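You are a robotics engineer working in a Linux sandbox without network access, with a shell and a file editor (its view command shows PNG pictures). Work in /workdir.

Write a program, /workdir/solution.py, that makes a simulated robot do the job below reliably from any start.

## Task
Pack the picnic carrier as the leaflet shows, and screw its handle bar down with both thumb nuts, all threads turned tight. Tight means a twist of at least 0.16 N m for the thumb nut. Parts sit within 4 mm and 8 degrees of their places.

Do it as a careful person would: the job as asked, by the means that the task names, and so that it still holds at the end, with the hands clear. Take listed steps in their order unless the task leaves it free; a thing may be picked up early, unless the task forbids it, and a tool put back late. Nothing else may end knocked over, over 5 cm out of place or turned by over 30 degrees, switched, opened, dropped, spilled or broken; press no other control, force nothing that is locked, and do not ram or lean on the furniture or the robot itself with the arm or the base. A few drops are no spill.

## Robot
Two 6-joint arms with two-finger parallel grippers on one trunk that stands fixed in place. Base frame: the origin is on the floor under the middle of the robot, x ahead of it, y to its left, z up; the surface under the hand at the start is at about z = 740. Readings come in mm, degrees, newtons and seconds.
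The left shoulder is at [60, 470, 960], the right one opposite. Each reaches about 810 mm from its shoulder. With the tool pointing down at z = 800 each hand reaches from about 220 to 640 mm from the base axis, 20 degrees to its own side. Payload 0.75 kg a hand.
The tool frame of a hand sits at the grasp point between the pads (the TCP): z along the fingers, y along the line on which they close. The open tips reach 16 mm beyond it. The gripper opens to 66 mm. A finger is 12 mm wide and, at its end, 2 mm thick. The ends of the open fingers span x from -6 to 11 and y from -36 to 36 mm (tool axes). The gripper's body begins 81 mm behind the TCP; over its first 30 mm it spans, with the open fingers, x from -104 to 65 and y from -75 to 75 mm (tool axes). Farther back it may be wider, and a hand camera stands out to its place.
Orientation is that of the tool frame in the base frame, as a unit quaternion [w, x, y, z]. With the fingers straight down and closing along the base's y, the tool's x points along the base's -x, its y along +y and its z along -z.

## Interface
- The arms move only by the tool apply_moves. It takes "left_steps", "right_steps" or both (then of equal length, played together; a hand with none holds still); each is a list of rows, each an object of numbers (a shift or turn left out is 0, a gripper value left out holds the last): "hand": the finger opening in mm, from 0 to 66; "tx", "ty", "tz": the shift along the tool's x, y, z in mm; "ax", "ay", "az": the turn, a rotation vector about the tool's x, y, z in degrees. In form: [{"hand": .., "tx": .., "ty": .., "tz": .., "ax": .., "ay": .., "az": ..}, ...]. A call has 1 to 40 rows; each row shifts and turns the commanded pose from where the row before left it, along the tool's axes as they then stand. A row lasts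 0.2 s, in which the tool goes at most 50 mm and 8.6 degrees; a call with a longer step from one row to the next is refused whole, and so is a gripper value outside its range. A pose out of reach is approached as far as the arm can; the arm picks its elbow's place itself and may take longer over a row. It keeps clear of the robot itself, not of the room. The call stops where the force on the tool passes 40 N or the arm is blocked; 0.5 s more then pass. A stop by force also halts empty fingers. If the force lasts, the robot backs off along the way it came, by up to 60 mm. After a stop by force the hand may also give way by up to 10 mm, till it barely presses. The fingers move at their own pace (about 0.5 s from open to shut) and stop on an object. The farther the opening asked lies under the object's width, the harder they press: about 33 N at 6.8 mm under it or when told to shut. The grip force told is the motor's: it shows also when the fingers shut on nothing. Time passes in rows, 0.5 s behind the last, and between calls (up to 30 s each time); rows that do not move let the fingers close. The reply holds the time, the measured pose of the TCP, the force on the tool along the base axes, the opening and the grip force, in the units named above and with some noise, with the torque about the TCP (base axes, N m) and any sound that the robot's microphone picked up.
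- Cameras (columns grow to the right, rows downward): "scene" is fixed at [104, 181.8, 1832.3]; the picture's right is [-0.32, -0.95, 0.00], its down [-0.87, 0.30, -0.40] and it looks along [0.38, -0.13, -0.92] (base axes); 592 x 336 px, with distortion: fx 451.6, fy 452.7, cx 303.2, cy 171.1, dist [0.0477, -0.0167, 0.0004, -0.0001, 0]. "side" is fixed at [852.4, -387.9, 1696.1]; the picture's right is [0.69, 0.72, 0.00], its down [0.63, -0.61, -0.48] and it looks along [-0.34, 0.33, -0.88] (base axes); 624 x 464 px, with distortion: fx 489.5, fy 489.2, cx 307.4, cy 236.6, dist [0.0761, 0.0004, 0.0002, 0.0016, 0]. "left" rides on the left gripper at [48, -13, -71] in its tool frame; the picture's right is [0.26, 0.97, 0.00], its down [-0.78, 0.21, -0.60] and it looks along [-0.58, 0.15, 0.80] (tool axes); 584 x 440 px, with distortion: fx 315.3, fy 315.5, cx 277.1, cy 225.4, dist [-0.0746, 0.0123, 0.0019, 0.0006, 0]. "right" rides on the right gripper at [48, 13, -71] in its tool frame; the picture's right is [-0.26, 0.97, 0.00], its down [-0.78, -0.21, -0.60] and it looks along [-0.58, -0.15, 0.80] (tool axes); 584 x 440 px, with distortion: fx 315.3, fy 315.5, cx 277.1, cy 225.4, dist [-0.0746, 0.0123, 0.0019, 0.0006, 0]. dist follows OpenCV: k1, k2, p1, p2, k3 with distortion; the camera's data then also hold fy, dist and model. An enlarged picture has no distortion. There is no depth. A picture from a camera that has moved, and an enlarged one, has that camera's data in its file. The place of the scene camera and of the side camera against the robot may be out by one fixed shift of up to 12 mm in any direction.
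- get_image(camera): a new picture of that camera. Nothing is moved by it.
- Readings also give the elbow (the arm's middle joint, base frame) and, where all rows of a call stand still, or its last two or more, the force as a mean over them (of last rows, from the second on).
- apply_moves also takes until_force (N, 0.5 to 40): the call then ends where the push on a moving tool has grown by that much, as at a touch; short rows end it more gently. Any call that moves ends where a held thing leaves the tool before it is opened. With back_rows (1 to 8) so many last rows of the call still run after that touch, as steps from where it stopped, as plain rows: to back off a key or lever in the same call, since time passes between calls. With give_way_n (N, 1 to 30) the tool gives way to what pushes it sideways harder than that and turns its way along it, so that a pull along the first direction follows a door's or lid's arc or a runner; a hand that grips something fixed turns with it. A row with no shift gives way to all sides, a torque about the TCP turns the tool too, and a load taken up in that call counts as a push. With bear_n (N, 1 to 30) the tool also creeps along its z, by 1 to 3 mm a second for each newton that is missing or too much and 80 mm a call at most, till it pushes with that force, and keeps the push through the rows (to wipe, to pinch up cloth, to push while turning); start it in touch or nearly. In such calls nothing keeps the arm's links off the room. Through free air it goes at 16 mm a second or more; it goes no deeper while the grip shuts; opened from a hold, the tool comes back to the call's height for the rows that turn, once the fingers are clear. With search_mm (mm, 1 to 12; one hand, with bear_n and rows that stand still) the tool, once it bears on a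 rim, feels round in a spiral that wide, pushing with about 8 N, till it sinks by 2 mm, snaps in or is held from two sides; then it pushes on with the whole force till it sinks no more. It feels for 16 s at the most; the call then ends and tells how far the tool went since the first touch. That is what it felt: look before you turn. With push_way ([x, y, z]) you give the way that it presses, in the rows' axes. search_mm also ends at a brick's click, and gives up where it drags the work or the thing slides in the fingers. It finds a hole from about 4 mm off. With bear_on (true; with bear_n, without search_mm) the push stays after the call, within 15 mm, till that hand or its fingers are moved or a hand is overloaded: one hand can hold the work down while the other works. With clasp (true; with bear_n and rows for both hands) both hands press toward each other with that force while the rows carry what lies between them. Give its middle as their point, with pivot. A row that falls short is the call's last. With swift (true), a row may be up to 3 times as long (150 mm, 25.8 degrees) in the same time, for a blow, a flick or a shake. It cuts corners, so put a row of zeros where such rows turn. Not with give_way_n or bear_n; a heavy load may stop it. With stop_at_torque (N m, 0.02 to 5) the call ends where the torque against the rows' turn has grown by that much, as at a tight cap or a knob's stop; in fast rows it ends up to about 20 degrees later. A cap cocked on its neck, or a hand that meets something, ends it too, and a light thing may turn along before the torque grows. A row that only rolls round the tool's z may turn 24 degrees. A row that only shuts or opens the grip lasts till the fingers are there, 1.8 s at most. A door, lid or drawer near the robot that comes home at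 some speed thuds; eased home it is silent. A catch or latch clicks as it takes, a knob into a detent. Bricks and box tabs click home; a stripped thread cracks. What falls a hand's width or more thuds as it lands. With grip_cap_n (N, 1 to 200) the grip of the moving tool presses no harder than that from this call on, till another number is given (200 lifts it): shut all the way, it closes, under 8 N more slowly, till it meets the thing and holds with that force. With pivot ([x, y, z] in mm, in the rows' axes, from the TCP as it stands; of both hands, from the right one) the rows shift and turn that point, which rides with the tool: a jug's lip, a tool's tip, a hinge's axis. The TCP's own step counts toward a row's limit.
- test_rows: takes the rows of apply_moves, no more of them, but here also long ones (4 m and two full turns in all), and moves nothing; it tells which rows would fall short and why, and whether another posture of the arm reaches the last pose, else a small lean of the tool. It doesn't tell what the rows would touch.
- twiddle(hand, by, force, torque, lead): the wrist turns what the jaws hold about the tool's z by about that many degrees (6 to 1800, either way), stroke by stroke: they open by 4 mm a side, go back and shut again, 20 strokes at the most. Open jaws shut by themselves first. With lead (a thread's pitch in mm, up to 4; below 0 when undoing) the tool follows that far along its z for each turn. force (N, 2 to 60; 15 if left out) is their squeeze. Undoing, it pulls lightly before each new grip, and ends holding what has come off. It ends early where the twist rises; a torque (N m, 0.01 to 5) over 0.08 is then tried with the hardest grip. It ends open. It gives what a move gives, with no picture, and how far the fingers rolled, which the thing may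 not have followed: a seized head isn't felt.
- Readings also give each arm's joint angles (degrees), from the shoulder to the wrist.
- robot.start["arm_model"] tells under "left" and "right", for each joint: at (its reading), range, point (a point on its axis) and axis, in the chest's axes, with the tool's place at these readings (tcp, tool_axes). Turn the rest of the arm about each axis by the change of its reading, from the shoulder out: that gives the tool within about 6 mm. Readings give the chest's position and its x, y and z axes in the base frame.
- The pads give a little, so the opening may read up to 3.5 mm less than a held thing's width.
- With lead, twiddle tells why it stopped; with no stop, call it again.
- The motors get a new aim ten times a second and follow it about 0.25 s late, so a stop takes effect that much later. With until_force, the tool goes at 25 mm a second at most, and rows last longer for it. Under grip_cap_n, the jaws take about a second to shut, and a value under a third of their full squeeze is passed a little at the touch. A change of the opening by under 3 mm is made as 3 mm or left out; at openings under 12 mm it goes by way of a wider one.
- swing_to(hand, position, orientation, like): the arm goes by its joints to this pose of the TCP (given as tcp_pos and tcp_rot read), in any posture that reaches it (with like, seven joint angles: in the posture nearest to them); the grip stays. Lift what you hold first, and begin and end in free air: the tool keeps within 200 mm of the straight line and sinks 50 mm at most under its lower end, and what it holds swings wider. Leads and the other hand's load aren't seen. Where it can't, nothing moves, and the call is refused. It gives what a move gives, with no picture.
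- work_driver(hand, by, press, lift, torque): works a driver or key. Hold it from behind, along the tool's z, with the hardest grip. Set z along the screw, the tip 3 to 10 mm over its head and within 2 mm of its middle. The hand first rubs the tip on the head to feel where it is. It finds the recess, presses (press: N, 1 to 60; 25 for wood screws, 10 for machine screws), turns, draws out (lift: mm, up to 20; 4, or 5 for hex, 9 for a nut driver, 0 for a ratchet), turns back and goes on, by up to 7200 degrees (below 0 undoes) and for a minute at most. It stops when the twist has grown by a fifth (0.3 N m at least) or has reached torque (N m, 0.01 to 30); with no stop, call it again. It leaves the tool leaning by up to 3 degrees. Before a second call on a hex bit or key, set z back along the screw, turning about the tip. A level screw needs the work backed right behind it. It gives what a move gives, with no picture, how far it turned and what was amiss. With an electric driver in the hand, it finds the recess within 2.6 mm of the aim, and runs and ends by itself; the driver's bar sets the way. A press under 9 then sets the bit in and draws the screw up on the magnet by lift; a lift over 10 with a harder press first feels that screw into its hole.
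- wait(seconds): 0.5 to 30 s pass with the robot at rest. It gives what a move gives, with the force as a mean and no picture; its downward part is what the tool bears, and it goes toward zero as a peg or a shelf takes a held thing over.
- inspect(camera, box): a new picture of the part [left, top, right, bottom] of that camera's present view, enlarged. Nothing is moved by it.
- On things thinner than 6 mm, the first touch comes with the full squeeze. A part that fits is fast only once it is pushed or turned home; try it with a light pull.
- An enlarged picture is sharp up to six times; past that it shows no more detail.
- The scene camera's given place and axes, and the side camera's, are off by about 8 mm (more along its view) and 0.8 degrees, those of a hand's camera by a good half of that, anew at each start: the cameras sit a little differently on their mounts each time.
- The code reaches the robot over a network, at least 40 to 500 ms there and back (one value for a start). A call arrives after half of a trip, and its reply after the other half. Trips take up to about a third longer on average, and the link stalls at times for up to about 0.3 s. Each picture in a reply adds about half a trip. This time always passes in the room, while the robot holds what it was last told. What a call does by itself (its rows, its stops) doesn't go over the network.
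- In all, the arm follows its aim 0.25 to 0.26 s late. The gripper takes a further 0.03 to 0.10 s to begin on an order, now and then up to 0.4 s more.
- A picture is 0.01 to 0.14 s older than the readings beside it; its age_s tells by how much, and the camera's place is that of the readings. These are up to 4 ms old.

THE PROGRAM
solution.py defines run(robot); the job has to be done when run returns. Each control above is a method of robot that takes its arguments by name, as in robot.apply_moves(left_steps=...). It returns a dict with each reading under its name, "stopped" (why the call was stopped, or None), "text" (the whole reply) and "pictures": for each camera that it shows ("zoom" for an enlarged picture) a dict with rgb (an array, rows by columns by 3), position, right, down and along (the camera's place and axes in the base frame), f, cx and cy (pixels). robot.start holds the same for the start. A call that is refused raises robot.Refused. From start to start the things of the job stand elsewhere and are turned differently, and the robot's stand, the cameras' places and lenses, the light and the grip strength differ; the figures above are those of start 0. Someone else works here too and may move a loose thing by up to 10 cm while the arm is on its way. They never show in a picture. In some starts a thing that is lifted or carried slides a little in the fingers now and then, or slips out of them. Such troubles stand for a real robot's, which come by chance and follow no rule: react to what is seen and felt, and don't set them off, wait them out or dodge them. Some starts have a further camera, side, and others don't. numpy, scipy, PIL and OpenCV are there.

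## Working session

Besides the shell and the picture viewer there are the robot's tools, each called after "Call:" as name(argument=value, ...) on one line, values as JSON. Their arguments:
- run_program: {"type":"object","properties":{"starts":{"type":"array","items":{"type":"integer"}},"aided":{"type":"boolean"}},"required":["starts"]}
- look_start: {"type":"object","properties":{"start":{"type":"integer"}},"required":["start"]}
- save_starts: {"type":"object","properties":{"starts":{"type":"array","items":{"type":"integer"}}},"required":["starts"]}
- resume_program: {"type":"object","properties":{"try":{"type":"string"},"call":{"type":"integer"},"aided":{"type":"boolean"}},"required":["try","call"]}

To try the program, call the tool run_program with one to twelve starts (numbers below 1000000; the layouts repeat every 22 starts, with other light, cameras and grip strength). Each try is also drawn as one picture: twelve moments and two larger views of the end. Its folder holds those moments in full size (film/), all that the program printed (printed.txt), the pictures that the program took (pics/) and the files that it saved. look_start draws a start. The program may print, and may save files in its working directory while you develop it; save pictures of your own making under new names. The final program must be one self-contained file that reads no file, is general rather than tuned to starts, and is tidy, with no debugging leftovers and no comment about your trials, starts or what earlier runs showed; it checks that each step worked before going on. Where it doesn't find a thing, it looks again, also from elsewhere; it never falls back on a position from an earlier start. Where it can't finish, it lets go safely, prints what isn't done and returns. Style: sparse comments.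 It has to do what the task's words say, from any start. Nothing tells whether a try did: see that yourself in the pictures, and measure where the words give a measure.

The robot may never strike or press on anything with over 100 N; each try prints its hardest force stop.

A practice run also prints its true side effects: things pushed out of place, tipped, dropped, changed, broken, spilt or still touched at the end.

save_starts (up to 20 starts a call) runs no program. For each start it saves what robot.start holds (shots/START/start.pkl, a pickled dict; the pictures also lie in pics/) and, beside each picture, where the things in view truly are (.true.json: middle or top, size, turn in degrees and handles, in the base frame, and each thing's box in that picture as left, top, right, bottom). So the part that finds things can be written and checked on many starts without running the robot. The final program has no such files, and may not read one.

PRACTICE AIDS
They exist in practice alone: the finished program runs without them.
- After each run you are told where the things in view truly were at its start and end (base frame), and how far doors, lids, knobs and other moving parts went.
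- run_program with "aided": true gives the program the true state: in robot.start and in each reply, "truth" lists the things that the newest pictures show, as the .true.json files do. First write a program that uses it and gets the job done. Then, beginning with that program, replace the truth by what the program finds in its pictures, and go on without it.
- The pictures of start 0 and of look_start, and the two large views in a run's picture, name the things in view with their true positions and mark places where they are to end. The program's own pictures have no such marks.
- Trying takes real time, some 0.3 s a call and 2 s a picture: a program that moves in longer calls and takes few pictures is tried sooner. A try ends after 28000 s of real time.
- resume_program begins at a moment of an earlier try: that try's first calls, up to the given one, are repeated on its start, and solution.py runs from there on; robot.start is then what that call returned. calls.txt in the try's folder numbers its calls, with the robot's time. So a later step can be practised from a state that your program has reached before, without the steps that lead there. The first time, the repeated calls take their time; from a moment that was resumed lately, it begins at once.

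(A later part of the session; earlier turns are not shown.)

```bash
cd /workdir && cat src/g_cell.py
```

```text
class Cell:
    """The arms, the things, and how they are found and moved about."""

    def __init__(self, robot):
        self.robot = robot
        self.arms = [Arm(robot, side) for side in ('left', 'right')]
        for arm in self.arms:
            arm.both = self.arms
        self.frame, self.leaflet = Thing('frame'), Thing('leaflet')
        self.parts = [Thing(name) for name, seats in STEPS for _ in seats]
        self.calibration, self.desk = Calibration(self.arms), DESK
        self.cameras = {name: View(picture) for name, picture in robot.start['pictures'].items() if name in ('scene', 'side')}

    def things(self, *but):
        return [thing for thing in [self.frame, self.leaflet] + self.parts if thing.T is not None and thing not in but]

    def points(self, *but):
        return np.vstack([TRUNK] + [thing.crown for thing in self.things(*but) if not thing.lost])

    def packed(self):
        return [part for part in self.parts if part.seat is not None]

    def carrier(self):
        return Group([(self.frame.shape, np.eye(4))] + [(part.shape, part.seat) for part in self.packed()])

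    def set_frame(self, T):
        self.frame.T = T
        for part in self.packed():
            part.T = T @ part.seat

    def travel(self, arm, T, gap=None, speed=200.0, margin=18.0):
        for other in self.arms:
            if other is not arm and not other.parked:
                self.park(other)
        self.go(arm, within_reach(arm, T[None])[0], gap, speed, margin)

    def go(self, arm, q, gap=None, speed=200.0, margin=18.0):
        path = route(arm, q, self.points(arm.load), max(gap or 0, arm.gap), margin)
        arm.follow(timed(arm, path, speed), gap)

    def park(self, arm):
        """Rest the hand by the robot, where it hides least from the scene camera."""
        side, desk = np.sign(arm.shoulder[1]), grid((250, -600), (700, 600), 25)
        rests = [pose((80, side * 225, 1130), spin(2, roll - side * 85.0) @ spin(1, 180.0)) for roll in (0, 50, -50, 100, -100)]
        rest = max(rests, key=lambda T: self.cameras['scene'].unhidden(desk, [(Shape(HAND), T, 10.0)]).sum())
        self.go(arm, arm.joints(rest), None if arm.load else 66, 300.0, 30.0)
        arm.parked = True

    def park_both(self):
        for arm in self.arms:
            if not arm.parked:
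                self.park(arm)

    def furnish(self, view, *but):
        """The view with the known things in it."""
        view = copy.copy(view)
        view.bodies = view.bodies + [(thing.shape, thing.T, 1.0) for thing in self.things(*but) if not thing.lost
                                     and view.inside(view.pixels(put(thing.T, thing.hull.corners)), -60).any()]
        return view

    def fixed_view(self, camera, box=None):
        view = photograph(self.robot, camera, box)
        view.T, view.bodies = self.cameras[camera].T, [body for arm in self.arms for body in bodies_of(arm)]
        return view

    def register(self, camera, views, doubt):
        """Correct a fixed camera's pose so that it sees the carrier where the hands do."""
        sights = [(self.furnish(view, self.frame, *self.packed()), self.carrier()) for view in views]
        start = locate(*sights[0], self.frame.T, 35, doubt, (-1.5, 0, 1.5)).T if doubt[0] > 10 else self.frame.T
        fit = Fit(sights, start, doubt, self.frame.T, WIDE)
        trace('register', camera, fit.score, offset(fit.T, self.frame.T), show='reg', view=sights[0][0], items=[(sights[0][1], fit.T)]) #D
        if fit.score > 0.3:
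            self.cameras[camera].T = self.frame.T @ inv(fit.T) @ self.cameras[camera].T
            for view in views:
                view.T = self.cameras[camera].T
        return fit.score > 0.3

    def overview(self, camera):
        """The table in nine enlarged pictures."""
        self.park_both()
        wide = self.fixed_view(camera)
        box = wide.box_round(np.vstack([grid(*DESK, 20), grid(*DESK, 20) + 120 * Z]))
        size = (box[2:] - box[:2]) * 0.36
        corners = [box[:2] + (box[2:] - box[:2] - size) * [i, j] for i in (0, 0.5, 1) for j in (0, 0.5, 1)]
        view = mosaic(wide, [self.fixed_view(camera, np.r_[corner, corner + size]) for corner in corners])
        if self.calibration.sights and not self.frame.lost:
            self.register(camera, [view], np.array([20, 20, 10, 0.6, 0.6, 0.7]))
        return view

    def outlooks(self, near):
        """Ever more views of the table: the fixed cameras', then the hands'."""
        for camera in sorted(self.cameras):
            yield self.overview(camera)
        for target in [near] + sorted(grid((350, -450), (650, 500), 180), key=lambda p: norm(p - near)):
            arm = self.arms[int(target[1] < 0)]
            postures = vantages(arm, target)
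            if len(postures):
                self.travel(arm, arm.tool(postures[strain(arm, arm.tool(postures)).argmin()]), 66)
                yield arm.look()

    def close_views(self, thing, T):
        """Enlarged hand views of the thing at T, from three sides."""
        middle, views = put(T, Z * thing.height / 2), []
        arm = self.arms[int(middle[1] < 0)]
        tools = arm.tool(vantages(arm, middle))
        ways = unit((tools @ arm.eye)[:, :3, 3] - middle)
        others = Group([(other.shape, other.T) for other in self.things(thing) if not other.lost])
        cost = strain(arm, tools) / 20 + 0.5 * (others.hit(middle + 0 * ways, ways, 3) < np.inf)
        apart = np.full(len(ways), 0.7)
        for _ in range(min(3, len(ways))):
            k = (apart - cost).argmax()
            apart = np.minimum(apart, norm(ways - ways[k], axis=1))
            self.travel(arm, tools[k], 66)
            views.append(arm.look(arm.look().box_round(middle + np.r_[np.eye(3), -np.eye(3)] * (thing.radius + 60))))
        return views

    def is_twin(self, thing, T):
        middle = Z * thing.height / 2
        return any(norm(put(other.T, middle) - put(T, middle)) < other.radius + 8
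                   for other in self.things(thing) if other.name == thing.name and not other.lost)

    def may_stand(self, thing, T):
        """Whether the pose is new: not that of the thing's twin, not found empty before, not on the table within something else."""
        if self.is_twin(thing, T) or any(norm(T[:3, 3] - p) < 12 for p in thing.not_at):
            return False
        foot = np.r_[put(T, Z * thing.height / 2)[:2], TABLE + 8]
        return not (aground(thing.kind, T) and any(other.holds(foot) for other in self.things(thing) if not other.lost))

    def ground(self, thing, spots):
        """The heights at which the thing would be held up over the spots."""
        points, reach = self.points(thing), 0.6 * min(thing.radius, 77)
        return [points[near, 2].max(initial=TABLE) for near in cKDTree(points[:, :2]).query_ball_point(spots[:, :2], reach)]

    def on_table(self, finder, thing, area, doubt, yaws=None):
        """The thing's best fit on the table, or None."""
        fit = finder.find(thing, *area, doubt, yaws, lambda T: self.may_stand(thing, resting(thing.kind, T)))
        if fit:
            eye, T = finder.view.T[:3, 3], resting(thing.kind, fit.T)
            ray = fit.T[:3, 3] - eye
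            fit.T = pose(eye + ray * (T[2, 3] - eye[2]) / ray[2], T[:3, :3])
        return fit

    def study(self, thing, T):
        """The merit and the pose of the thing near T, as close views agree on it."""
        finders, p, starts = [Finder(self.furnish(view, thing)) for view in self.close_views(thing, T)], T[:3, 3], [T]
        for finder in finders:
            for fit in finder.adrift(thing, p - 50, p + 50, functools.partial(self.ground, thing))[:4]:
                starts += [shifted(fit.T, k * unit(fit.T[:3, 3] - finder.view.T[:3, 3])) for k in (-15, 0, 15)]
        fits = [consensus(finders, thing, start) for start in starts]
        merit, T = max((fit for fit in fits if not self.is_twin(thing, fit[1])), key=lambda fit: fit[0], default=(0, T))
        for finder in finders: trace('  study', thing.name, merit, T[:3, 3], tilt_of(T), show='study', view=finder.view, items=[(thing.shape, T)]) #D
        return merit, resting(thing.kind, T) if aground(thing.kind, T) else T

    def track_down(self, finder, thing, fit):
        """The merit and the pose of a part that may have dropped, given its best fit on the table."""
        p = thing.T[:3, 3]
        others = finder.adrift(thing, p - 140, p + 140, functools.partial(self.ground, thing))
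        fits = [fit] * bool(fit) + [other for other in others if other.merit > 0.2 and self.may_stand(thing, other.T)][:1]
        trace('  leads', [(round(float(f.merit), 2), f.T[:3, 3].round().tolist(), round(tilt_of(f.T))) for f in fits]) #D
        for lead in sorted(fits, key=lambda lead: -lead.merit):
            if self.may_stand(thing, lead.T):
                merit, T = self.study(thing, lead.T)
                if merit > 0.2:
                    return 1.0, T
                thing.not_at.append(lead.T[:3, 3])
        return 0, None

    def seek(self, finder, view, thing):
        """The merit and the pose of the thing's best likeness in the view."""
        finder.view = self.furnish(view, thing, *self.packed() * (thing is self.frame))
        doubt = np.array([15, 15, 6, 0.5, 0.5, 6])
        if thing is self.frame and self.packed():
            fit = max((locate(finder.view, self.carrier(), shifted(thing.T, (x, y, 0)), 50, doubt, range(-28, 29, 4))
                       for x in (-70, 0, 70) for y in (-70, 0, 70)), key=lambda fit: fit.score * (fit.count > 200))
            return fit.score * (fit.score > 0.4 and fit.count > 200), resting('frame', fit.T)
        if thing is self.leaflet:
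            fit = self.on_table(finder, thing, ((640, -400), (950, 400)), doubt, range(-12, 13, 3))
        else:
            fit = self.on_table(finder, thing, np.clip(self.desk + [[-110], [110]], *DESK), doubt)
        trace('search', thing.name, fit and fit.merit, fit and fit.T[:3, 3], fit and tilt_of(fit.T)) #D
        if thing.shaken and thing in self.parts:
            return self.track_down(finder, thing, fit)
        return (fit.merit, fit.T) if fit else (0, None)

    def search(self, wanted):
        """Find the lost ones of these things. A doubtful likeness counts only when no view shows a better one."""
        missing = sorted((thing for thing in wanted if thing.lost), key=lambda thing: (thing.kind == 'shaker', -thing.radius))
        near = np.r_[next((thing.T[:2, 3] for thing in missing if thing.T is not None), (450, 0)), TABLE]
        doubtful = []
        for view in self.outlooks(near) if missing else ():
            finder = Finder(view)
            for thing in (thing for thing in missing if thing.lost):
                merit, T = self.seek(finder, view, thing)
                if merit > 0.32:
                    thing.T, thing.lost = T, False
                elif merit:
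                    doubtful.append((merit, thing, T))
            trace('searched', show='search', view=view, items=[(t.shape, t.T) for t in self.things() if not t.lost]) #D
            if not any(thing.lost for thing in missing):
                break
        for _, thing, T in sorted(doubtful, key=lambda sighting: -sighting[0]):
            if thing.lost and self.may_stand(thing, T):
                thing.T, thing.lost = T, False
        self.set_frame(self.frame.T)
        for thing in (thing for thing in missing if thing.lost):
            mishap, thing.not_at = Again if thing.not_at else Trouble, []
            raise mishap(f'the {thing.name} is nowhere to be seen')

    def calibrate(self, count):
        """Look at the frame from several sides with each hand."""
        key, doubt = len(self.calibration.places), np.array([20, 20, 20, 5, 5, 5])
        for arm in self.arms:
            views = []
            for k, q in enumerate(telling_views(arm, self.frame.T, count)):
                self.travel(arm, arm.tool(q), (66, 30, 50)[k % 3], 300.0)
                views.append(arm.look())
            if key == 0:
                self.calibration.set_mount(arm, find_mount(arm, views))
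            earlier = list(self.calibration.sights)
            for _ in range(2):
                self.calibration.sights = list(earlier)
                for view in views:
                    F = self.calibration.places.get(key, self.frame.T)
                    fit = Finder(self.furnish(arm.hang(view), self.frame)).find(
                        self.frame, F[:2, 3] - 90, F[:2, 3] + 90, doubt, yaw_of(F) + np.arange(-9, 10, 3))
                    trace('calib', arm.side, fit and fit.score, fit and offset(fit.T, F), quiet=True) #D
                    if fit and fit.score > 0.4:
                        self.calibration.add(arm, view, fit, key)
                        self.calibration.solve()
            trace('calibrated', arm.side, len(self.calibration.sights) - len(earlier), arm.zero, offset(arm.eye, arm.told_eye)[:3], 'res', np.sqrt(np.mean([offset(arm.tool(q) @ arm.eye @ M, self.calibration.places[k]) ** 2 for b, q, M, w, k in self.calibration.sights if b is arm], 0))) #D
            if len(self.calibration.sights) - len(earlier) < count / 2:
                self.frame.lost = True
                raise Again(f'the {arm.side} hand does not see the frame')
        self.set_frame(self.calibration.places[key])

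    def spot(self, view, thing):
        """Find a loose thing in a hand's view, at or near where it was. False if that place is out of sight."""
        finder, was, p = Finder(self.furnish(view, thing)), thing.T, thing.T[:3, 3]
        radius, doubt = (10, ON_TABLE) if aground(thing.kind, was) else (5, ADRIFT / 8)
        fit = finder.rate(thing, locate(finder.view, thing.shape, was, radius, doubt), True)
        hidden = fit.shown < 0.3
        if fit.merit < 0.45 and not hidden:
            other = self.on_table(finder, thing, (p - 125, p + 125), ON_TABLE)
            if other and other.merit > fit.merit and (other.score > fit.score or fit.merit < 0.17):
                fit = other
        trace('spot', thing.name, fit.merit, fit.score, offset(fit.T, thing.T), fit.shown, show='spot', view=finder.view, items=[(thing.shape, fit.T)]) #D
        if fit.merit < 0.17 and hidden:
            return False
        if fit.merit < 0.17 or abs(tilt_of(fit.T) - tilt_of(was)) > 10:
            thing.lose()
            raise Again(f'the {thing.name} is not as it was')
        T = resting(thing.kind, fit.T) if aground(thing.kind, fit.T) else fit.T
        spun = yaw_of(inv(was) @ T)
        thing.T, thing.lost = T @ level((0, 0, 0), wrap(spun, thing.shape.period or 1e-6) - spun), False
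        return True

    def see_carrier(self, arm, view, again=True):
        """Correct the carrier's pose by a hand's view, if that shows enough of it."""
        sight = self.furnish(view, self.frame, *self.packed()), self.carrier()
        doubt = np.array([3, 3, 1.5, 0.3, 0.3, 1.2])
        fit = Fit([sight], self.frame.T, doubt, resting('frame', self.frame.T), WIDE[2:])
        if fit.count < 90:
            trace('  carrier hidden', fit.score, fit.count, offset(fit.T, self.frame.T)) #D
            return
        if fit.score < 0.45:
            other = locate(*sight, resting('frame', self.frame.T), 20, doubt * [4, 4, 1, 1, 1, 3], (-4, -2, 0, 2, 4))
            if other.score * min(other.count / fit.count, 1) > max(fit.score + 0.08 + 20 / fit.count, 0.3):
                fit = other
        trace('  carrier', fit.score, fit.count, offset(fit.T, self.frame.T), show='carrier', view=sight[0], items=[(sight[1], fit.T)]) #D
        if fit.score > 0.2:
            self.set_frame(fit.T)
        elif again:
            self.see_carrier(arm, arm.look(), False)
        else:
            self.frame.lost = True
            raise Again('the carrier is not where it was')

    def see_load(self, arm):
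        """Measure how the load sits in the fingers, where it may have slid. Returns the view and how well it fits."""
        view, load = arm.look(), arm.load
        T, R, pad = view.tool @ load.held, view.tool[:3, :3], put(view.tool, load.grip.pad)
        L = block_diag(R, R)
        L[:3, 3:] = np.radians(np.cross(R.T, T[:3, 3] - pad)).T
        sight = self.furnish(view, load), load.shape
        fit = Fit([sight], T, L @ np.diag(np.square([0.8, 0.5, 0.7, 1, 1.2, 1])) @ L.T, None, WIDE)
        first, loose = fit, L @ np.diag(np.square([4, 0.7, 4, 1.5, 4, 1.5])) @ L.T
        for enough, swings in ((0.62, range(-24, 25, 6)), (0.4, [s * a for a in range(30, 91, 6) for s in (1, -1)])):
            if fit.score < enough:
                swung = [pose(pad, turn(R[:, 1] * a)) @ pose(-pad) @ T for a in swings]
                others = [Fit([sight], start, loose, None, WIDE[2:])
                          for S in swung for _, start in slide(*sight, S, 16, R.T[[0, 2]], 2)]
                better = [other for other in others if other.score > max(1.2 * fit.score, 0.36) and other.count > 0.6 * first.count]
                fit = max(better, key=lambda other: other.count * (other.score - 0.25), default=fit)
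        trace('  held', fit.score, fit.count, offset(inv(view.tool) @ fit.T @ load.grip.G @ pose(load.grip.pad), pose(load.grip.pad)), 'gap', arm.gap, show='held', view=sight[0], items=[(load.shape, fit.T)]) #D
        load.T, load.held = fit.T, inv(view.tool) @ fit.T
        return view, fit.score

    def take(self, arm, thing, grip):
        was = thing.T
        above = was @ grip.G @ pose((15, 0, -85))
        self.travel(arm, shifted(above, Z * rise_of_hand(above, 66, self.points(), 10)), 66)
        self.spot(arm.look(), thing)
        change = offset(thing.T, was)
        if norm(change[:3]) > 8 or norm(change[3:]) > 5:
            raise Again(f'the {thing.name} stands elsewhere')
        tool, up = thing.T @ grip.G, thing.T[:3, 2] if tilt_of(thing.T) < 45 else Z
        self.travel(arm, shifted(tool, 25 * up), grip.opening, 120.0, 3.0)
        arm.settle(shifted(tool, 25 * up), 1.5, grip.pad, 2)
        near = Finder(self.furnish(arm.look(), thing))
        fit = near.rate(thing, Fit([(near.view, thing.shape)], thing.T, np.array([2, 2, 1, 0.5, 0.5, 1.5]), None, WIDE), True)
        trace('  near', thing.name, fit.merit, fit.score, fit.shown, fit.count, offset(fit.T, thing.T), show='near', view=near.view, items=[(thing.shape, fit.T)]) #D
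        if fit.merit < 0.08 * min(fit.shown / 0.6, 1):
            raise Again(f'the {thing.name} is no longer under the hand')
        if thing.kind in ('shaker', 'frame'):
            arm.move(shifted(tool, 5 * up), 40)
            arm.settle(shifted(tool, 5 * up), 0.8, grip.pad)
        arm.move(tool, 30, learn=False)
        if arm.T[2, 3] > tool[2, 3] + 8:
            raise Again(f'the fingers met something at the {thing.name}')
        if thing is not self.frame:
            arm.settle(tool, 1.0, grip.pad, 5)
        miss = offset(inv(arm.T) @ tool, np.eye(4))
        arm.fingers(0, grip_cap_n=15 if thing.kind in ('cup', 'nut') else 200)
        arm.fingers(0)
        trace('took', thing.name, arm.side, 'tilt', grip.tilt, 'gap', arm.gap, miss, 'q', arm.q.round()) #D
        if not -4 < arm.gap - grip.width < 2.5 or arm.gap < 1.5:
            raise Again(f'the {thing.name} is not in the fingers')
        arm.load, thing.grip, thing.not_at = thing, grip, []
        thing.held = nudged(np.eye(4), miss * [1, 0, 1, 0, 1, 0]) @ inv(grip.G)

    def let_go(self, arm):
        """Open the fingers a little, draw the hand out upwards and open it wide."""
        arm.load = None
        arm.fingers(min(arm.gap + RELEASE + 1, 66))
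        start = arm.T
        rise = max(rise_of_hand(start, 66, self.points(), 8), 60)
        path = within_reach(arm, np.array([shifted(start, Z * up) for up in np.linspace(0, rise, 12)]))
        arm.follow(timed(arm, path, 80.0))
        arm.fingers(66)

    def put_down(self, arm, T, grip):
        """Stand the load on the table at T, coming with this grip. If it meets something on the way down, it is left there."""
        load = arm.load
        T, held = T @ grip.G @ inv(load.grip.G), load.held
        self.travel(arm, shifted(T, 25 * Z) @ inv(held))
        self.see_load(arm)
        tool = T @ inv(load.held)
        if tilt_of(inv(held) @ load.held) > 10 and strain(arm, tool) + tightness(tool, arm.gap + RELEASE, self.points(load)) > 20:
            raise Again(f'the {load.name} has swung in the fingers')
        with contextlib.suppress(Again):
            arm.move(shifted(tool, 6 * Z), 40)
            arm.move(shifted(tool, -3 * Z), 15, learn=False)
            trace('  down', offset(arm.T @ load.held, T)) #D
            arm.move(arm.T, 15, learn=False)
        load.shaken |= not aground(load.kind, shifted(load.T, -5 * Z))
        self.let_go(arm)
        load.T = resting(load.kind, T)
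        self.spot(arm.look(), load)

    def shift(self, thing, transfer):
        self.take(transfer.arm, thing, transfer.take)
        self.put_down(transfer.arm, transfer.T, transfer.leave)

    def unload(self, arm):
        """Put the load on the nearest free spot that the grip allows, upright if it can, or else as it hangs."""
        load = arm.load
        points, turns = self.points(load), np.array([level((0, 0, 0), a) for a in range(0, 360, load.shape.period or 15)])
        for stance in stances(load.kind) + [touching(load.kind, load.T[:3, :3])]:
            spots, cost = free_spots(load, self.desk, points, self.frame.crown, stance)
            tools = spots[:, None] @ turns @ inv(load.held)
            cost = (cost + norm(spots[:, :2, 3] - load.T[:2, 3], axis=1) / 100)[:, None] + strain(arm, tools)
            cost[tools[..., 2, 2] > -0.4] = np.inf
            for k in np.argsort(cost, None)[:300]:
                tool = tools[np.unravel_index(k, cost.shape)]
                if cost.flat[k] < 25 and tightness(tool, load.grip.width + RELEASE, points) < 1:
                    return self.put_down(arm, tool @ load.held, load.grip)
        raise Trouble(f'there is no room to put the {load.name} down')

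    def make_room(self, wanted):
        """Move a loose part that hems the wanted one in, or else the nearest that may. False if there is none to move."""
        tree, gaps = cKDTree(wanted.crown[:, :2]), {}
        for part in (part for part in self.parts if part.seat is None and part is not wanted):
            frees = taking_costs(self.arms, wanted, self.things(part)).min() < np.inf
            gaps[part] = tree.query(part.crown[:, :2])[0].min() - part.height - 100 * frees
        for part in sorted((part for part in gaps if gaps[part] < 30), key=gaps.get):
            points = self.points(part)
            spots, stop_cost = free_spots(part, self.desk, points, self.frame.crown)
            spots = spots[(stop_cost < REGRIP + 2) & (tree.query(spots[:, :2, 3])[0] > part.radius + part.height + 90)]
            transfer = relay(Reach(self.arms, part.kind, part.T, points), Reach(self.arms, part.kind, spots, points))
            if transfer.arm:
                self.shift(part, transfer)
                return True
        return False

    def advance(self, part, transfer):
        if transfer.arm:
            self.shift(part, transfer)
        elif not self.make_room(part):
            raise Trouble(f'no grip takes the {part.name} where it is')

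    def put_right(self, part):
        """Stand a part that has dropped on the bare table again, turning it upright a quarter turn at a time."""
        for _ in range(8):
            fallen = bool(tilt_of(part.T) > 45)
            if not fallen and aground(part.kind, part.T):
                return
            points, kind = self.points(part), 'fallen ' * fallen + part.kind
            (spots, cost), (beds, stop_cost) = (free_spots(part, self.desk, points, self.frame.crown, stances(part.kind)[k])
                                                for k in (0, int(fallen)))
            source, target, between = (Reach(self.arms, kind, poses, points) for poses in (part.T, spots, beds))
            target.add(cost - REGRIP + norm(spots[:, :2, 3] - part.T[:2, 3], axis=1) / 150)
            transfer = relay(source, target, [between] * 2, stop_cost)
            trace('put right', part.name, tilt_of(part.T), transfer.cost, transfer.stops, transfer.arm and transfer.take.tilt) #D
            self.advance(part, transfer)
        raise Trouble(f'the {part.name} can not be stood up')

    def clear_hand(self, arm):
        if arm.load and arm.load is not self.frame:
            arm.move(shifted(arm.T, 25 * Z), 40, learn=False)
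        elif arm.load or rise_of_hand(arm.T, 66, self.points(), 5):
            self.let_go(arm)
        arm.sync()
        if arm.load:
            self.unload(arm)

    def recover(self):
        """Get the hands empty and clear, find what is lost and stand up what has fallen."""
        for arm in self.arms:
            if not arm.parked:
                self.clear_hand(arm)
        self.search([self.frame])
        if self.calibration.sights:
            self.search([self.leaflet] + self.parts)
            for part in sorted(self.parts, key=lambda part: -part.T[2, 3]):
                if part.seat is None:
                    self.put_right(part)

    def persist(self, action, *arguments):
        """Do the action, starting it over after each mishap."""
        for attempt in range(12):
            try:
                if attempt:
                    self.recover()
                return action(*arguments)
            except (Again, ValueError, self.robot.Refused) as mishap:
                reason = str(mishap)
                if not isinstance(mishap, Again): traceback.print_exc(file=OUT()); print('BUG', repr(mishap)) #D
                trace('AGAIN', reason) #D
        raise Trouble(reason)

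    def withdraw(self):
        """Put down whatever is held and take the hands away, as far as that can be done."""
        for arm, _ in itertools.product(self.arms, range(3)):
            with contextlib.suppress(Again, Trouble, self.robot.Refused):
                if not arm.parked:
                    self.clear_hand(arm)
                    self.park(arm)
```

```bash
cd /workdir && cat src/f_plan.py
```

```text
HAND = [box(-31, 25, -75, 75, -104, -65), box(25, 67, -25, 25, -92, -66), box(-105, -25, -27, 27, -140, -84),
        box(-30, 30, -30, 30, -230, -104)]
FOREARM = box(-35, 35, -35, 35, 0, 330)
TRUNK = np.mgrid[130:191:20, -640:641:8, 842:843].reshape(3, -1).T


def bodies_of(arm):
    F, T = (arm.base @ link for link in arm.links(arm.q + arm.zero))
    return [(finger_shape(arm.gap), T, 1.0), (Shape(HAND), T, 2.0), (Shape([FOREARM]), F, 5.0)]


def shadow(P):
    """Points round the outline that P has from above."""
    rim = P[ConvexHull(P[:, :2]).vertices] * [1, 1, 0]
    return np.vstack([np.linspace(a, b, int(norm(b - a) / 20) + 1, False) for a, b in zip(rim, np.roll(rim, 1, 0))])


class Thing:
    """T is its pose on the table, held its pose in the hand, seat its pose in the carrier. Once shaken, it may have fallen over."""

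    def __init__(self, name, T=None):
        self.name, self.kind, self.T = name, name.split()[-1], T
        self.shape = SHAPES[self.kind]
        self.held = self.grip = self.seat = self.crown_of = None
        self.hull, self.lost, self.shaken, self.not_at = Block(self.shape.corners), T is None, False, []
        self.marks = {colour: np.array(P, float) for colour, P in MARKS[name].items()}
        self.radius, self.height = norm(self.shape.corners[:, :2], axis=1).max(), self.shape.corners[:, 2].max()
        self.footprint = shadow(self.shape.corners)

    def lose(self):
        self.lost = self.shaken = True

    @property
    def state(self):
        return 'fallen ' + self.kind if tilt_of(self.T) > 45 else self.kind

    def holds(self, p, margin=8.0):
        return (self.hull.planes @ np.r_[put(inv(self.T), p), 1]).max() < margin

    @property
    def crown(self):
        """Points all over what shows from above."""
        if self.crown_of is None or np.abs(self.crown_of - self.T).max() > 0.01:
            corners, back = put(self.T, self.shape.corners), inv(self.T)
            low, high = corners.min(0), corners.max(0)
            step = 6 if (high - low).max() < 300 else 15
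            sky = np.mgrid[low[0]:high[0]:step, low[1]:high[1]:step, high[2] + 1:high[2] + 2].reshape(3, -1).T
            drop = self.shape.hit(put(back, sky), np.tile(-back[:3, 2], (len(sky), 1)), 0)
            edges = put(self.T, self.shape.edges(put(back, self.T[:3, 3] + 1e4 * Z), step / 2)[0])
            points = np.vstack([edges, sky[drop < 1e4] - drop[drop < 1e4, None] * Z])
            points = points[np.argsort(-points[:, 2])]
            self.crown_points = points[np.unique(np.round(points[:, :2] / 3), axis=0, return_index=True)[1]]
            self.crown_of = self.T.copy()
        return self.crown_points


def rise_over(blocks, T, points, margin):
    """How far the blocks at T have to rise to pass over the points."""
    rise, back = 0.0, inv(T)
    for block in blocks:
        corners = put(T, block.corners)
        low, high = corners.min(0) - margin, corners.max(0) + margin
        near = points[(points > low).all(1) & (points[:, 0] < high[0]) & (points[:, 1] < high[1])]
        if len(near):
            enter, leave = block.span(put(back, near), -back[None, :3, 2], margin)
            rise = max(rise, leave[enter < leave].max(initial=0))
    return rise


def rise_of_hand(T, gap, points, margin):
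    return max(rise_over(finger_shape(round(gap)).solids, T, points, margin), rise_over(HAND, T, points, margin + 3))


def over_table(blocks, T):
    return min((block.corners @ T[2, :3]).min() for block in blocks) + T[2, 3] - TABLE


def rise_of(arm, q, gap, points, margin, load=None):
    F, T = (arm.base @ link for link in arm.links(q + arm.zero))
    rise = max(rise_of_hand(T, gap, points, margin), rise_over([FOREARM], F, points, margin + 10))
    if load is None:
        return rise
    return max(rise, rise_over([load.hull], T @ load.held, points, margin), margin - over_table([load.hull], T @ load.held))


def tightness(T, gap, points):
    """The cost of the hand coming straight down to T among the points."""
    if over_table(HAND, T) < 8 or over_table(finger_shape(round(gap)).solids, T) < 1.5:
        return np.inf
    for margin, cost in ((1.5, np.inf), (3, 7), (4.5, 3), (7, 1.2), (10, 0.4)):
        if rise_of_hand(T, gap, points, margin):
            return cost
    return 0.0


def strain(arm, T):
    """How awkward the postures for the tool poses T are."""
    q = arm.joints(T)
    over = np.stack([(45 - q[..., 2]) / 12, np.abs(q[..., 3]) / 45, (np.abs(q[..., 5]) - 110) / 35, (q[..., 4] - 110) / 10,
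                     (30 - q[..., 4]) / 10, (q[..., 2] - 140) / 10])
    return np.where(arm.reaches(q), np.square(np.maximum(over, 0)).sum(0), np.inf)


class Grip:
    """A way to hold a thing: G is the tool's pose in the thing's axes; the fingers close along the bearing."""

    def __init__(self, point, bearing, tilt, width, room=20, cost=0.0, pad=(3, 0, 10), cant=0.0, ease=1):
        R = spin(2, bearing - 90.0) @ spin(0, cant) @ spin(1, 180.0 + tilt)
        self.G, self.pad, self.tilt, self.width = pose(point - R @ pad, R), np.array(pad, float), np.hypot(tilt, cant), width
        self.opening, self.cost = min(width + room, 66), cost + (self.tilt / 20 / ease) ** 2


# To turn a part upright: its width, and where along its axis it is held from its top's side and from its foot's.
RIGHTING = {'fallen flask': (44, 55, 45), 'fallen shaker': (28, 45, 30), 'fallen cup': (40.5, 13, 10), 'fallen nut': (27, 10, 7.3)}


@functools.lru_cache(None)
def grips_on(kind):
    """Rows of grips that differ only by the thing's symmetry."""
    tilts = (0, 10, -10, 20, -20, 30, -30, 42, -42, 54, -54)

    def around(step, point, width, tilts=tilts, start=0, span=360, **options):
        return [[Grip(spin(2, float(a)) @ point, a + start, tilt, width, **options) for a in range(0, span, step)] for tilt in tilts]

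    if kind in RIGHTING:
        width, *heights = RIGHTING[kind]
        rows = [row for tilt in (42, 48, 54, 70, 90, 110, 132, 138)
                for row in around(15, (0, 0, heights[tilt > 90]), width, (tilt, -tilt), room=12, pad=(3, 0, 12), ease=3)]
    elif kind == 'frame':
        rows = [[Grip((5.5, 0, 18 + abs(tilt) / 16), a, tilt, 5.3)] for a in (0, 180) for tilt in tilts]
        rows += [[Grip((x, 0, 152), a, tilt, 10.8, cost=6)] for x in (POST, -POST) for a in (0, 180) for tilt in tilts]
    elif kind == 'tier':
        rows = around(90, (52.55, 0, 30), 4.8) + around(90, (52.55, 0, 30), 4.8, start=180)
    elif kind == 'divider':
        rows = around(90, (0, 22, 22), 3.9, room=16) + around(90, (0, 22, 22), 3.9, start=180, room=16)
    elif kind == 'lid':
        rows = [row for start in (0, 30, 60) for row in around(90, (0, 0, 20), 23, start=start)]
    elif kind == 'bar':
        rows = around(180, (0, 0, 41), 10.8, start=90)
        rows += [row for cant in (15, -15, 30, -30) for row in around(180, (0, 0, 42.5), 10.8, tilts[:5], 90, cost=3, cant=cant)]
    elif kind == 'shaker':
        rows = around(15, (0, 0, 64), 28) + around(15, (0, 0, 76.5), 8.6, (-14,), room=12, cost=1, pad=(3, 0, 13))
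    elif kind == 'nut':
        rows = around(15, (0, 0, 9.5), 27, (0,), pad=(0.5, 0, 10)) + around(15, (0, 0, 10.5), 27, tilts[1:])
    else:
        rows = around(15, (0, 0, 103), 25) if kind == 'flask' else around(15, (0, 0, 14), 41)
    return np.array(rows)


def of_grips(kind, name):
    return np.array([[getattr(grip, name) for grip in row] for row in grips_on(kind)])


def strains(arms, kind, poses):
    """The costs of all grips on a thing at the poses, by pose, arm, row and grip. A lying thing is best taken by its sides."""
    G = of_grips(kind, 'G')
    costs = np.full((len(poses), len(arms), *G.shape[:2]), np.inf)
    for k in range(0, len(poses), 200):
        some = poses[k:k + 200, None, None]
        T = some @ G
        cant = np.abs(T[..., 2, 1]) * (np.abs(some[..., 2, 2]) < 0.5)
        fine = (T[..., 2, 2] < -0.55) & (cant < 0.55)
        for a, arm in enumerate(arms):
            costs[k:k + 200, a][fine] = strain(arm, T[fine]) + 40 * cant[fine] ** 2
    return costs


def fitting_costs(arms, kind):
    """Things are fitted best with the hand upright, a nut only so, and a tier with the camera outside its wall."""
    tilt, aside = of_grips(kind, 'tilt'), np.linalg.inv(of_grips(kind, 'G'))[..., 1, 3]
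    blind = np.array([(kind == 'tier') & (aside * arm.eye[1, 3] > 0) for arm in arms])
    return np.where(tilt > (0 if kind == 'nut' else 30), np.inf, (tilt / 14) ** 2) + 15 * blind


class Reach:
    """The costs of the grips on a thing at some poses. Obstacles are looked at only when a grip is about to be chosen."""

    def __init__(self, arms, kind, poses, points, fitting=False):
        self.arms, self.kind, self.points, self.fitting = arms, kind, points, fitting
        self.poses = np.reshape(poses, (-1, 4, 4))
        self.costs = strains(arms, kind, self.poses) + (fitting_costs(arms, kind) if fitting else 0)
        self.cost, self.grips = self.costs.min(3), {}

    def add(self, costs):
        """Add a cost for each pose."""
        self.costs += costs[:, None, None, None]
        self.cost = self.costs.min(3)

    def resolve(self, n, a, row):
        """Find the best grip of a row. True if that was done before."""
        if (n, a, row) in self.grips:
            return True
        arm, costs, best = self.arms[a], self.costs[n, a, row], (np.inf, None)
        for k in np.argsort(costs):
            grip = grips_on(self.kind)[row, k]
            if costs[k] >= best[0]:
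                break
            T = self.poses[n] @ grip.G
            cost = costs[k] + tightness(T, grip.width + RELEASE if self.fitting else grip.opening, self.points)
            if cost < best[0] and not rise_over([FOREARM], arm.base @ arm.links(arm.joints(T))[0], self.points, 15):
                best = cost, grip
        self.cost[n, a, row], self.grips[n, a, row] = best
        return False

    def taking_costs(self):
        """By arm and row, at the first pose."""
        for a, row in np.ndindex(self.cost.shape[1:]):
            self.resolve(0, a, row)
        return self.cost[0] + of_grips(self.kind, 'cost')[:, 0]


Transfer = collections.namedtuple('Transfer', 'cost stops arm take leave T')


def relay(source, target, betweens=(), stop_cost=0.0, least=0):
    """The first of the cheapest transfers from source to target. The thing may stop at the poses between, the last stop's first."""
    taking = of_grips(source.kind, 'cost')[:, 0]
    while True:
        onward, from_stop = [target.cost.min(0, initial=np.inf)], []
        for between in betweens:
            from_stop.append(between.cost + taking + onward[-1] + stop_cost[:, None, None])
            onward.append((between.cost + from_stop[-1].min((1, 2), keepdims=True)).min(0, initial=np.inf))
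        totals = source.cost[0] + taking + np.array(onward)
        totals[:least] = np.inf
        stops, a, row = np.unravel_index(totals.argmin(), totals.shape)
        if totals.min() == np.inf:
            return Transfer(np.inf, *[None] * 5)
        chain = [(source, 0, a, row)]
        for between, costs in list(zip(betweens, from_stop))[:stops][::-1]:
            n = (between.cost[:, a, row] + costs.min((1, 2))).argmin()
            chain.append((between, n, a, row))
            a, row = np.unravel_index(costs[n].argmin(), costs[n].shape)
            chain.append((between, n, a, row))
        chain.append((target, target.cost[:, a, row].argmin(), a, row))
        if all([reach.resolve(*at) for reach, *at in chain]):
            (_, *start), (reach, *end) = chain[:2]
            return Transfer(totals.min(), stops, source.arms[start[1]], source.grips[tuple(start)], reach.grips[tuple(end)],
                            reach.poses[end[0]])


def free_spots(thing, desk, points, keep_off, stance=np.eye(4)):
    """Poses on the desk where the thing could rest, and the cost of putting it down there."""
    spots = np.array([level(p, yaw) for p in grid(np.maximum(desk[0] + 15, (275, -560)), np.minimum(desk[1], (640, 560)), 30)
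                      for yaw in range(0, (thing.shape.period or 1) if stance[2, 2] > 0.5 else 360, 30)])
    rims = spots[:, None, :2, 3] + shadow(put(stance, thing.hull.corners))[:, :2] @ np.swapaxes(spots[:, :2, :2], 1, 2)
    room, away = (cKDTree(P[:, :2]).query(rims)[0].min(1) for P in (points, keep_off))
    good = (room > 18) & (away > elbow_room(thing) + 12) & ((rims > desk[0]) & (rims < desk[1])).all((1, 2))
    return spots[good] @ stance, REGRIP + 3 * np.maximum(1 - room[good] / 60, 0)


def elbow_room(thing):
    """How far from the carrier a loose thing has to stand."""
    return 50 if thing.height > 60 else 15


def slide_path(A, B, count):
    yaw = wrap(yaw_of(B) - yaw_of(A))
    return np.array([level(A[:3, 3] + s * (B - A)[:3, 3], yaw_of(A) + s * yaw) for s in np.linspace(0, 1, count)])


def in_the_way(paths, thing):
    """Whether the frame, moved along the paths, would touch the thing or end too near it."""
    P = (put(thing.T, thing.footprint)[:, :2] - paths[..., None, :2, 3]) @ paths[..., :2, :2]
    gaps = norm(np.maximum(np.abs(P) - [127, 68], 0), axis=-1).min(-1)
    return (gaps.min(-1) < np.clip(gaps[..., 0] - 1, 1, 12)) | (gaps[..., -1] < elbow_room(thing))


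@functools.lru_cache(None)
def carrier_before(name):
    """Points over the carrier, in the frame's axes, as it is when this part's turn comes."""
    done = itertools.takewhile(lambda step: step[0] != name, STEPS)
    return np.vstack([Thing('frame', pose()).crown] + [Thing(part, pose(seat)).crown for part, seats in done for seat in seats])


def taking_costs(arms, part, things):
    points = np.vstack([TRUNK] + [thing.crown for thing in things if thing is not part])
    return Reach(arms, part.state, part.T, points).taking_costs()


def choose_station(arms, desk, frame, things):
    """Where the frame stands best for the whole job, counting the work of getting it there."""
    places = [level(p, yaw) for p in grid((max(desk[0, 0] + 55, 340), -120), (500, 170), 20) for yaw in range(0, 360, 15)]
    places = np.array([frame.T] + [T for T in places if put(T, frame.footprint)[:, 0].min() > desk[0, 0] - 15])
    paths = np.array([slide_path(frame.T, T, 13) for T in places])
    moves = offset(places, frame.T)
    total = norm(moves[:, :2], axis=1) / 80 + np.abs(moves[:, 5]) / 50 + 4 * (np.arange(len(places)) > 0)
    takes = {thing: taking_costs(arms, thing, [frame] + things) for thing in things if thing.name in dict(STEPS)}
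    for name, seats in STEPS:
        parts, costs = [thing for thing in things if thing.name == name], {}
        kind, carrier = parts[0].kind, carrier_before(name) + Z * TABLE
        regrips = REGRIP * (1 + (1 - np.eye(2)) * (1.6 if kind == 'nut' else 0.6))
        for seat in seats:
            T, extra = pose(seat + Z * FITS[kind].early), fitting_costs(arms, kind)
            for row, k in np.argwhere(extra[0] < np.inf):
                grip = grips_on(kind)[row, k]
                extra[:, row, k] += tightness(shifted(T, Z * TABLE) @ grip.G, grip.width + RELEASE, carrier)
            leave = (strains(arms, kind, places @ T) + extra).min(3)
            for part in parts:
                take = takes[part] if takes[part].min() < np.inf else taking_costs(arms, part, []) + REGRIP
                twice = (take.min(1).clip(0, 40)[:, None] + regrips + leave.min(2)[:, None]).min((1, 2))
                costs[part, seat] = np.where(in_the_way(paths, part), twice + 1, np.minimum((take + leave).min((1, 2)), twice))
        total += np.min([sum(costs[pair] for pair in zip(order, seats)) for order in itertools.permutations(parts)], 0)
    choose_station.total = total #D
    if total.min() == np.inf:
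        raise Trouble('there is no place where the hands could reach all of the carrier')
    hemmed = [part for part in takes if takes[part].min() == np.inf > taking_costs(arms, part, []).min()]
    best = places[np.argsort(total)[:min(200, (total < np.inf).sum())]]
    return next((T for T in best if all(taking_costs(arms, part, [Thing('frame', T)]).min() < np.inf for part in hemmed)), best[0])


def within_reach(arm, T):
    """Joint positions for the tool poses, leaning the hand outwards where it would fall short."""
    q, axis = arm.joints(T), unit(np.cross(T[:, :3, 3] - arm.shoulder, Z))
    for lean in np.arange(1, 50, 1.0):
        short = (q[:, 2] < arm.LOW[2]) | (q[:, 4] > arm.HIGH[4])
        if not short.any():
            break
        leaning = T[short]
        leaning[:, :3, :3] = turn(lean * axis[short]) @ leaning[:, :3, :3]
        q[short] = arm.joints(leaning)
    return q


def route(arm, goal, points, gap, margin=18.0):
    """Joint positions that lead up, over all the points and down to the joint position goal."""
    start, ends = arm.q, [arm.T, arm.tool(goal)]
    count = int(np.abs(goal - start).max() / 4 + norm((ends[1] - ends[0])[:2, 3]) / 20) + 2
    across = arm.tool(np.linspace(start, goal, count))
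    across[:, 2, 3] = np.linspace(ends[0][2, 3], ends[1][2, 3], count)
    slope = 25 * np.abs(np.subtract.outer(np.arange(count), np.arange(count))).clip(1) - 25
    for _ in range(4):
        rises = np.array([rise_of(arm, q, gap, points, margin, arm.load) for q in within_reach(arm, across)])
        if rises.max() < 2:
            break
        across[:, 2, 3] = (across[:, 2, 3] + rises - slope).max(1)
    legs = [np.linspace(a, b, int(abs(a[2, 3] - b[2, 3]) / 10) + 2) for a, b in ((ends[0], across[0]), (across[-1], ends[1]))]
    return within_reach(arm, np.concatenate([legs[0], across, legs[1]]))


def timed(arm, path, speed):
    """The path cut into rows, with gentle ends."""
    T = arm.tool(path)
    length = np.maximum(norm(np.diff(T[:, :3, 3], axis=0), axis=1), (np.abs(np.diff(path, axis=0)) * [6, 6, 6, 6, 6, 4]).max(1))
    along = np.r_[0, np.cumsum(length + 1e-6)]
    pace = np.ones(max(int(np.ceil(along[-1] / (0.2 * speed))), 1))
    pace = np.convolve(pace, [1, 2, 1])
    stops = np.cumsum(pace) / pace.sum() * along[-1]
    return np.array([np.interp(stops, along, joint) for joint in path.T]).T
```

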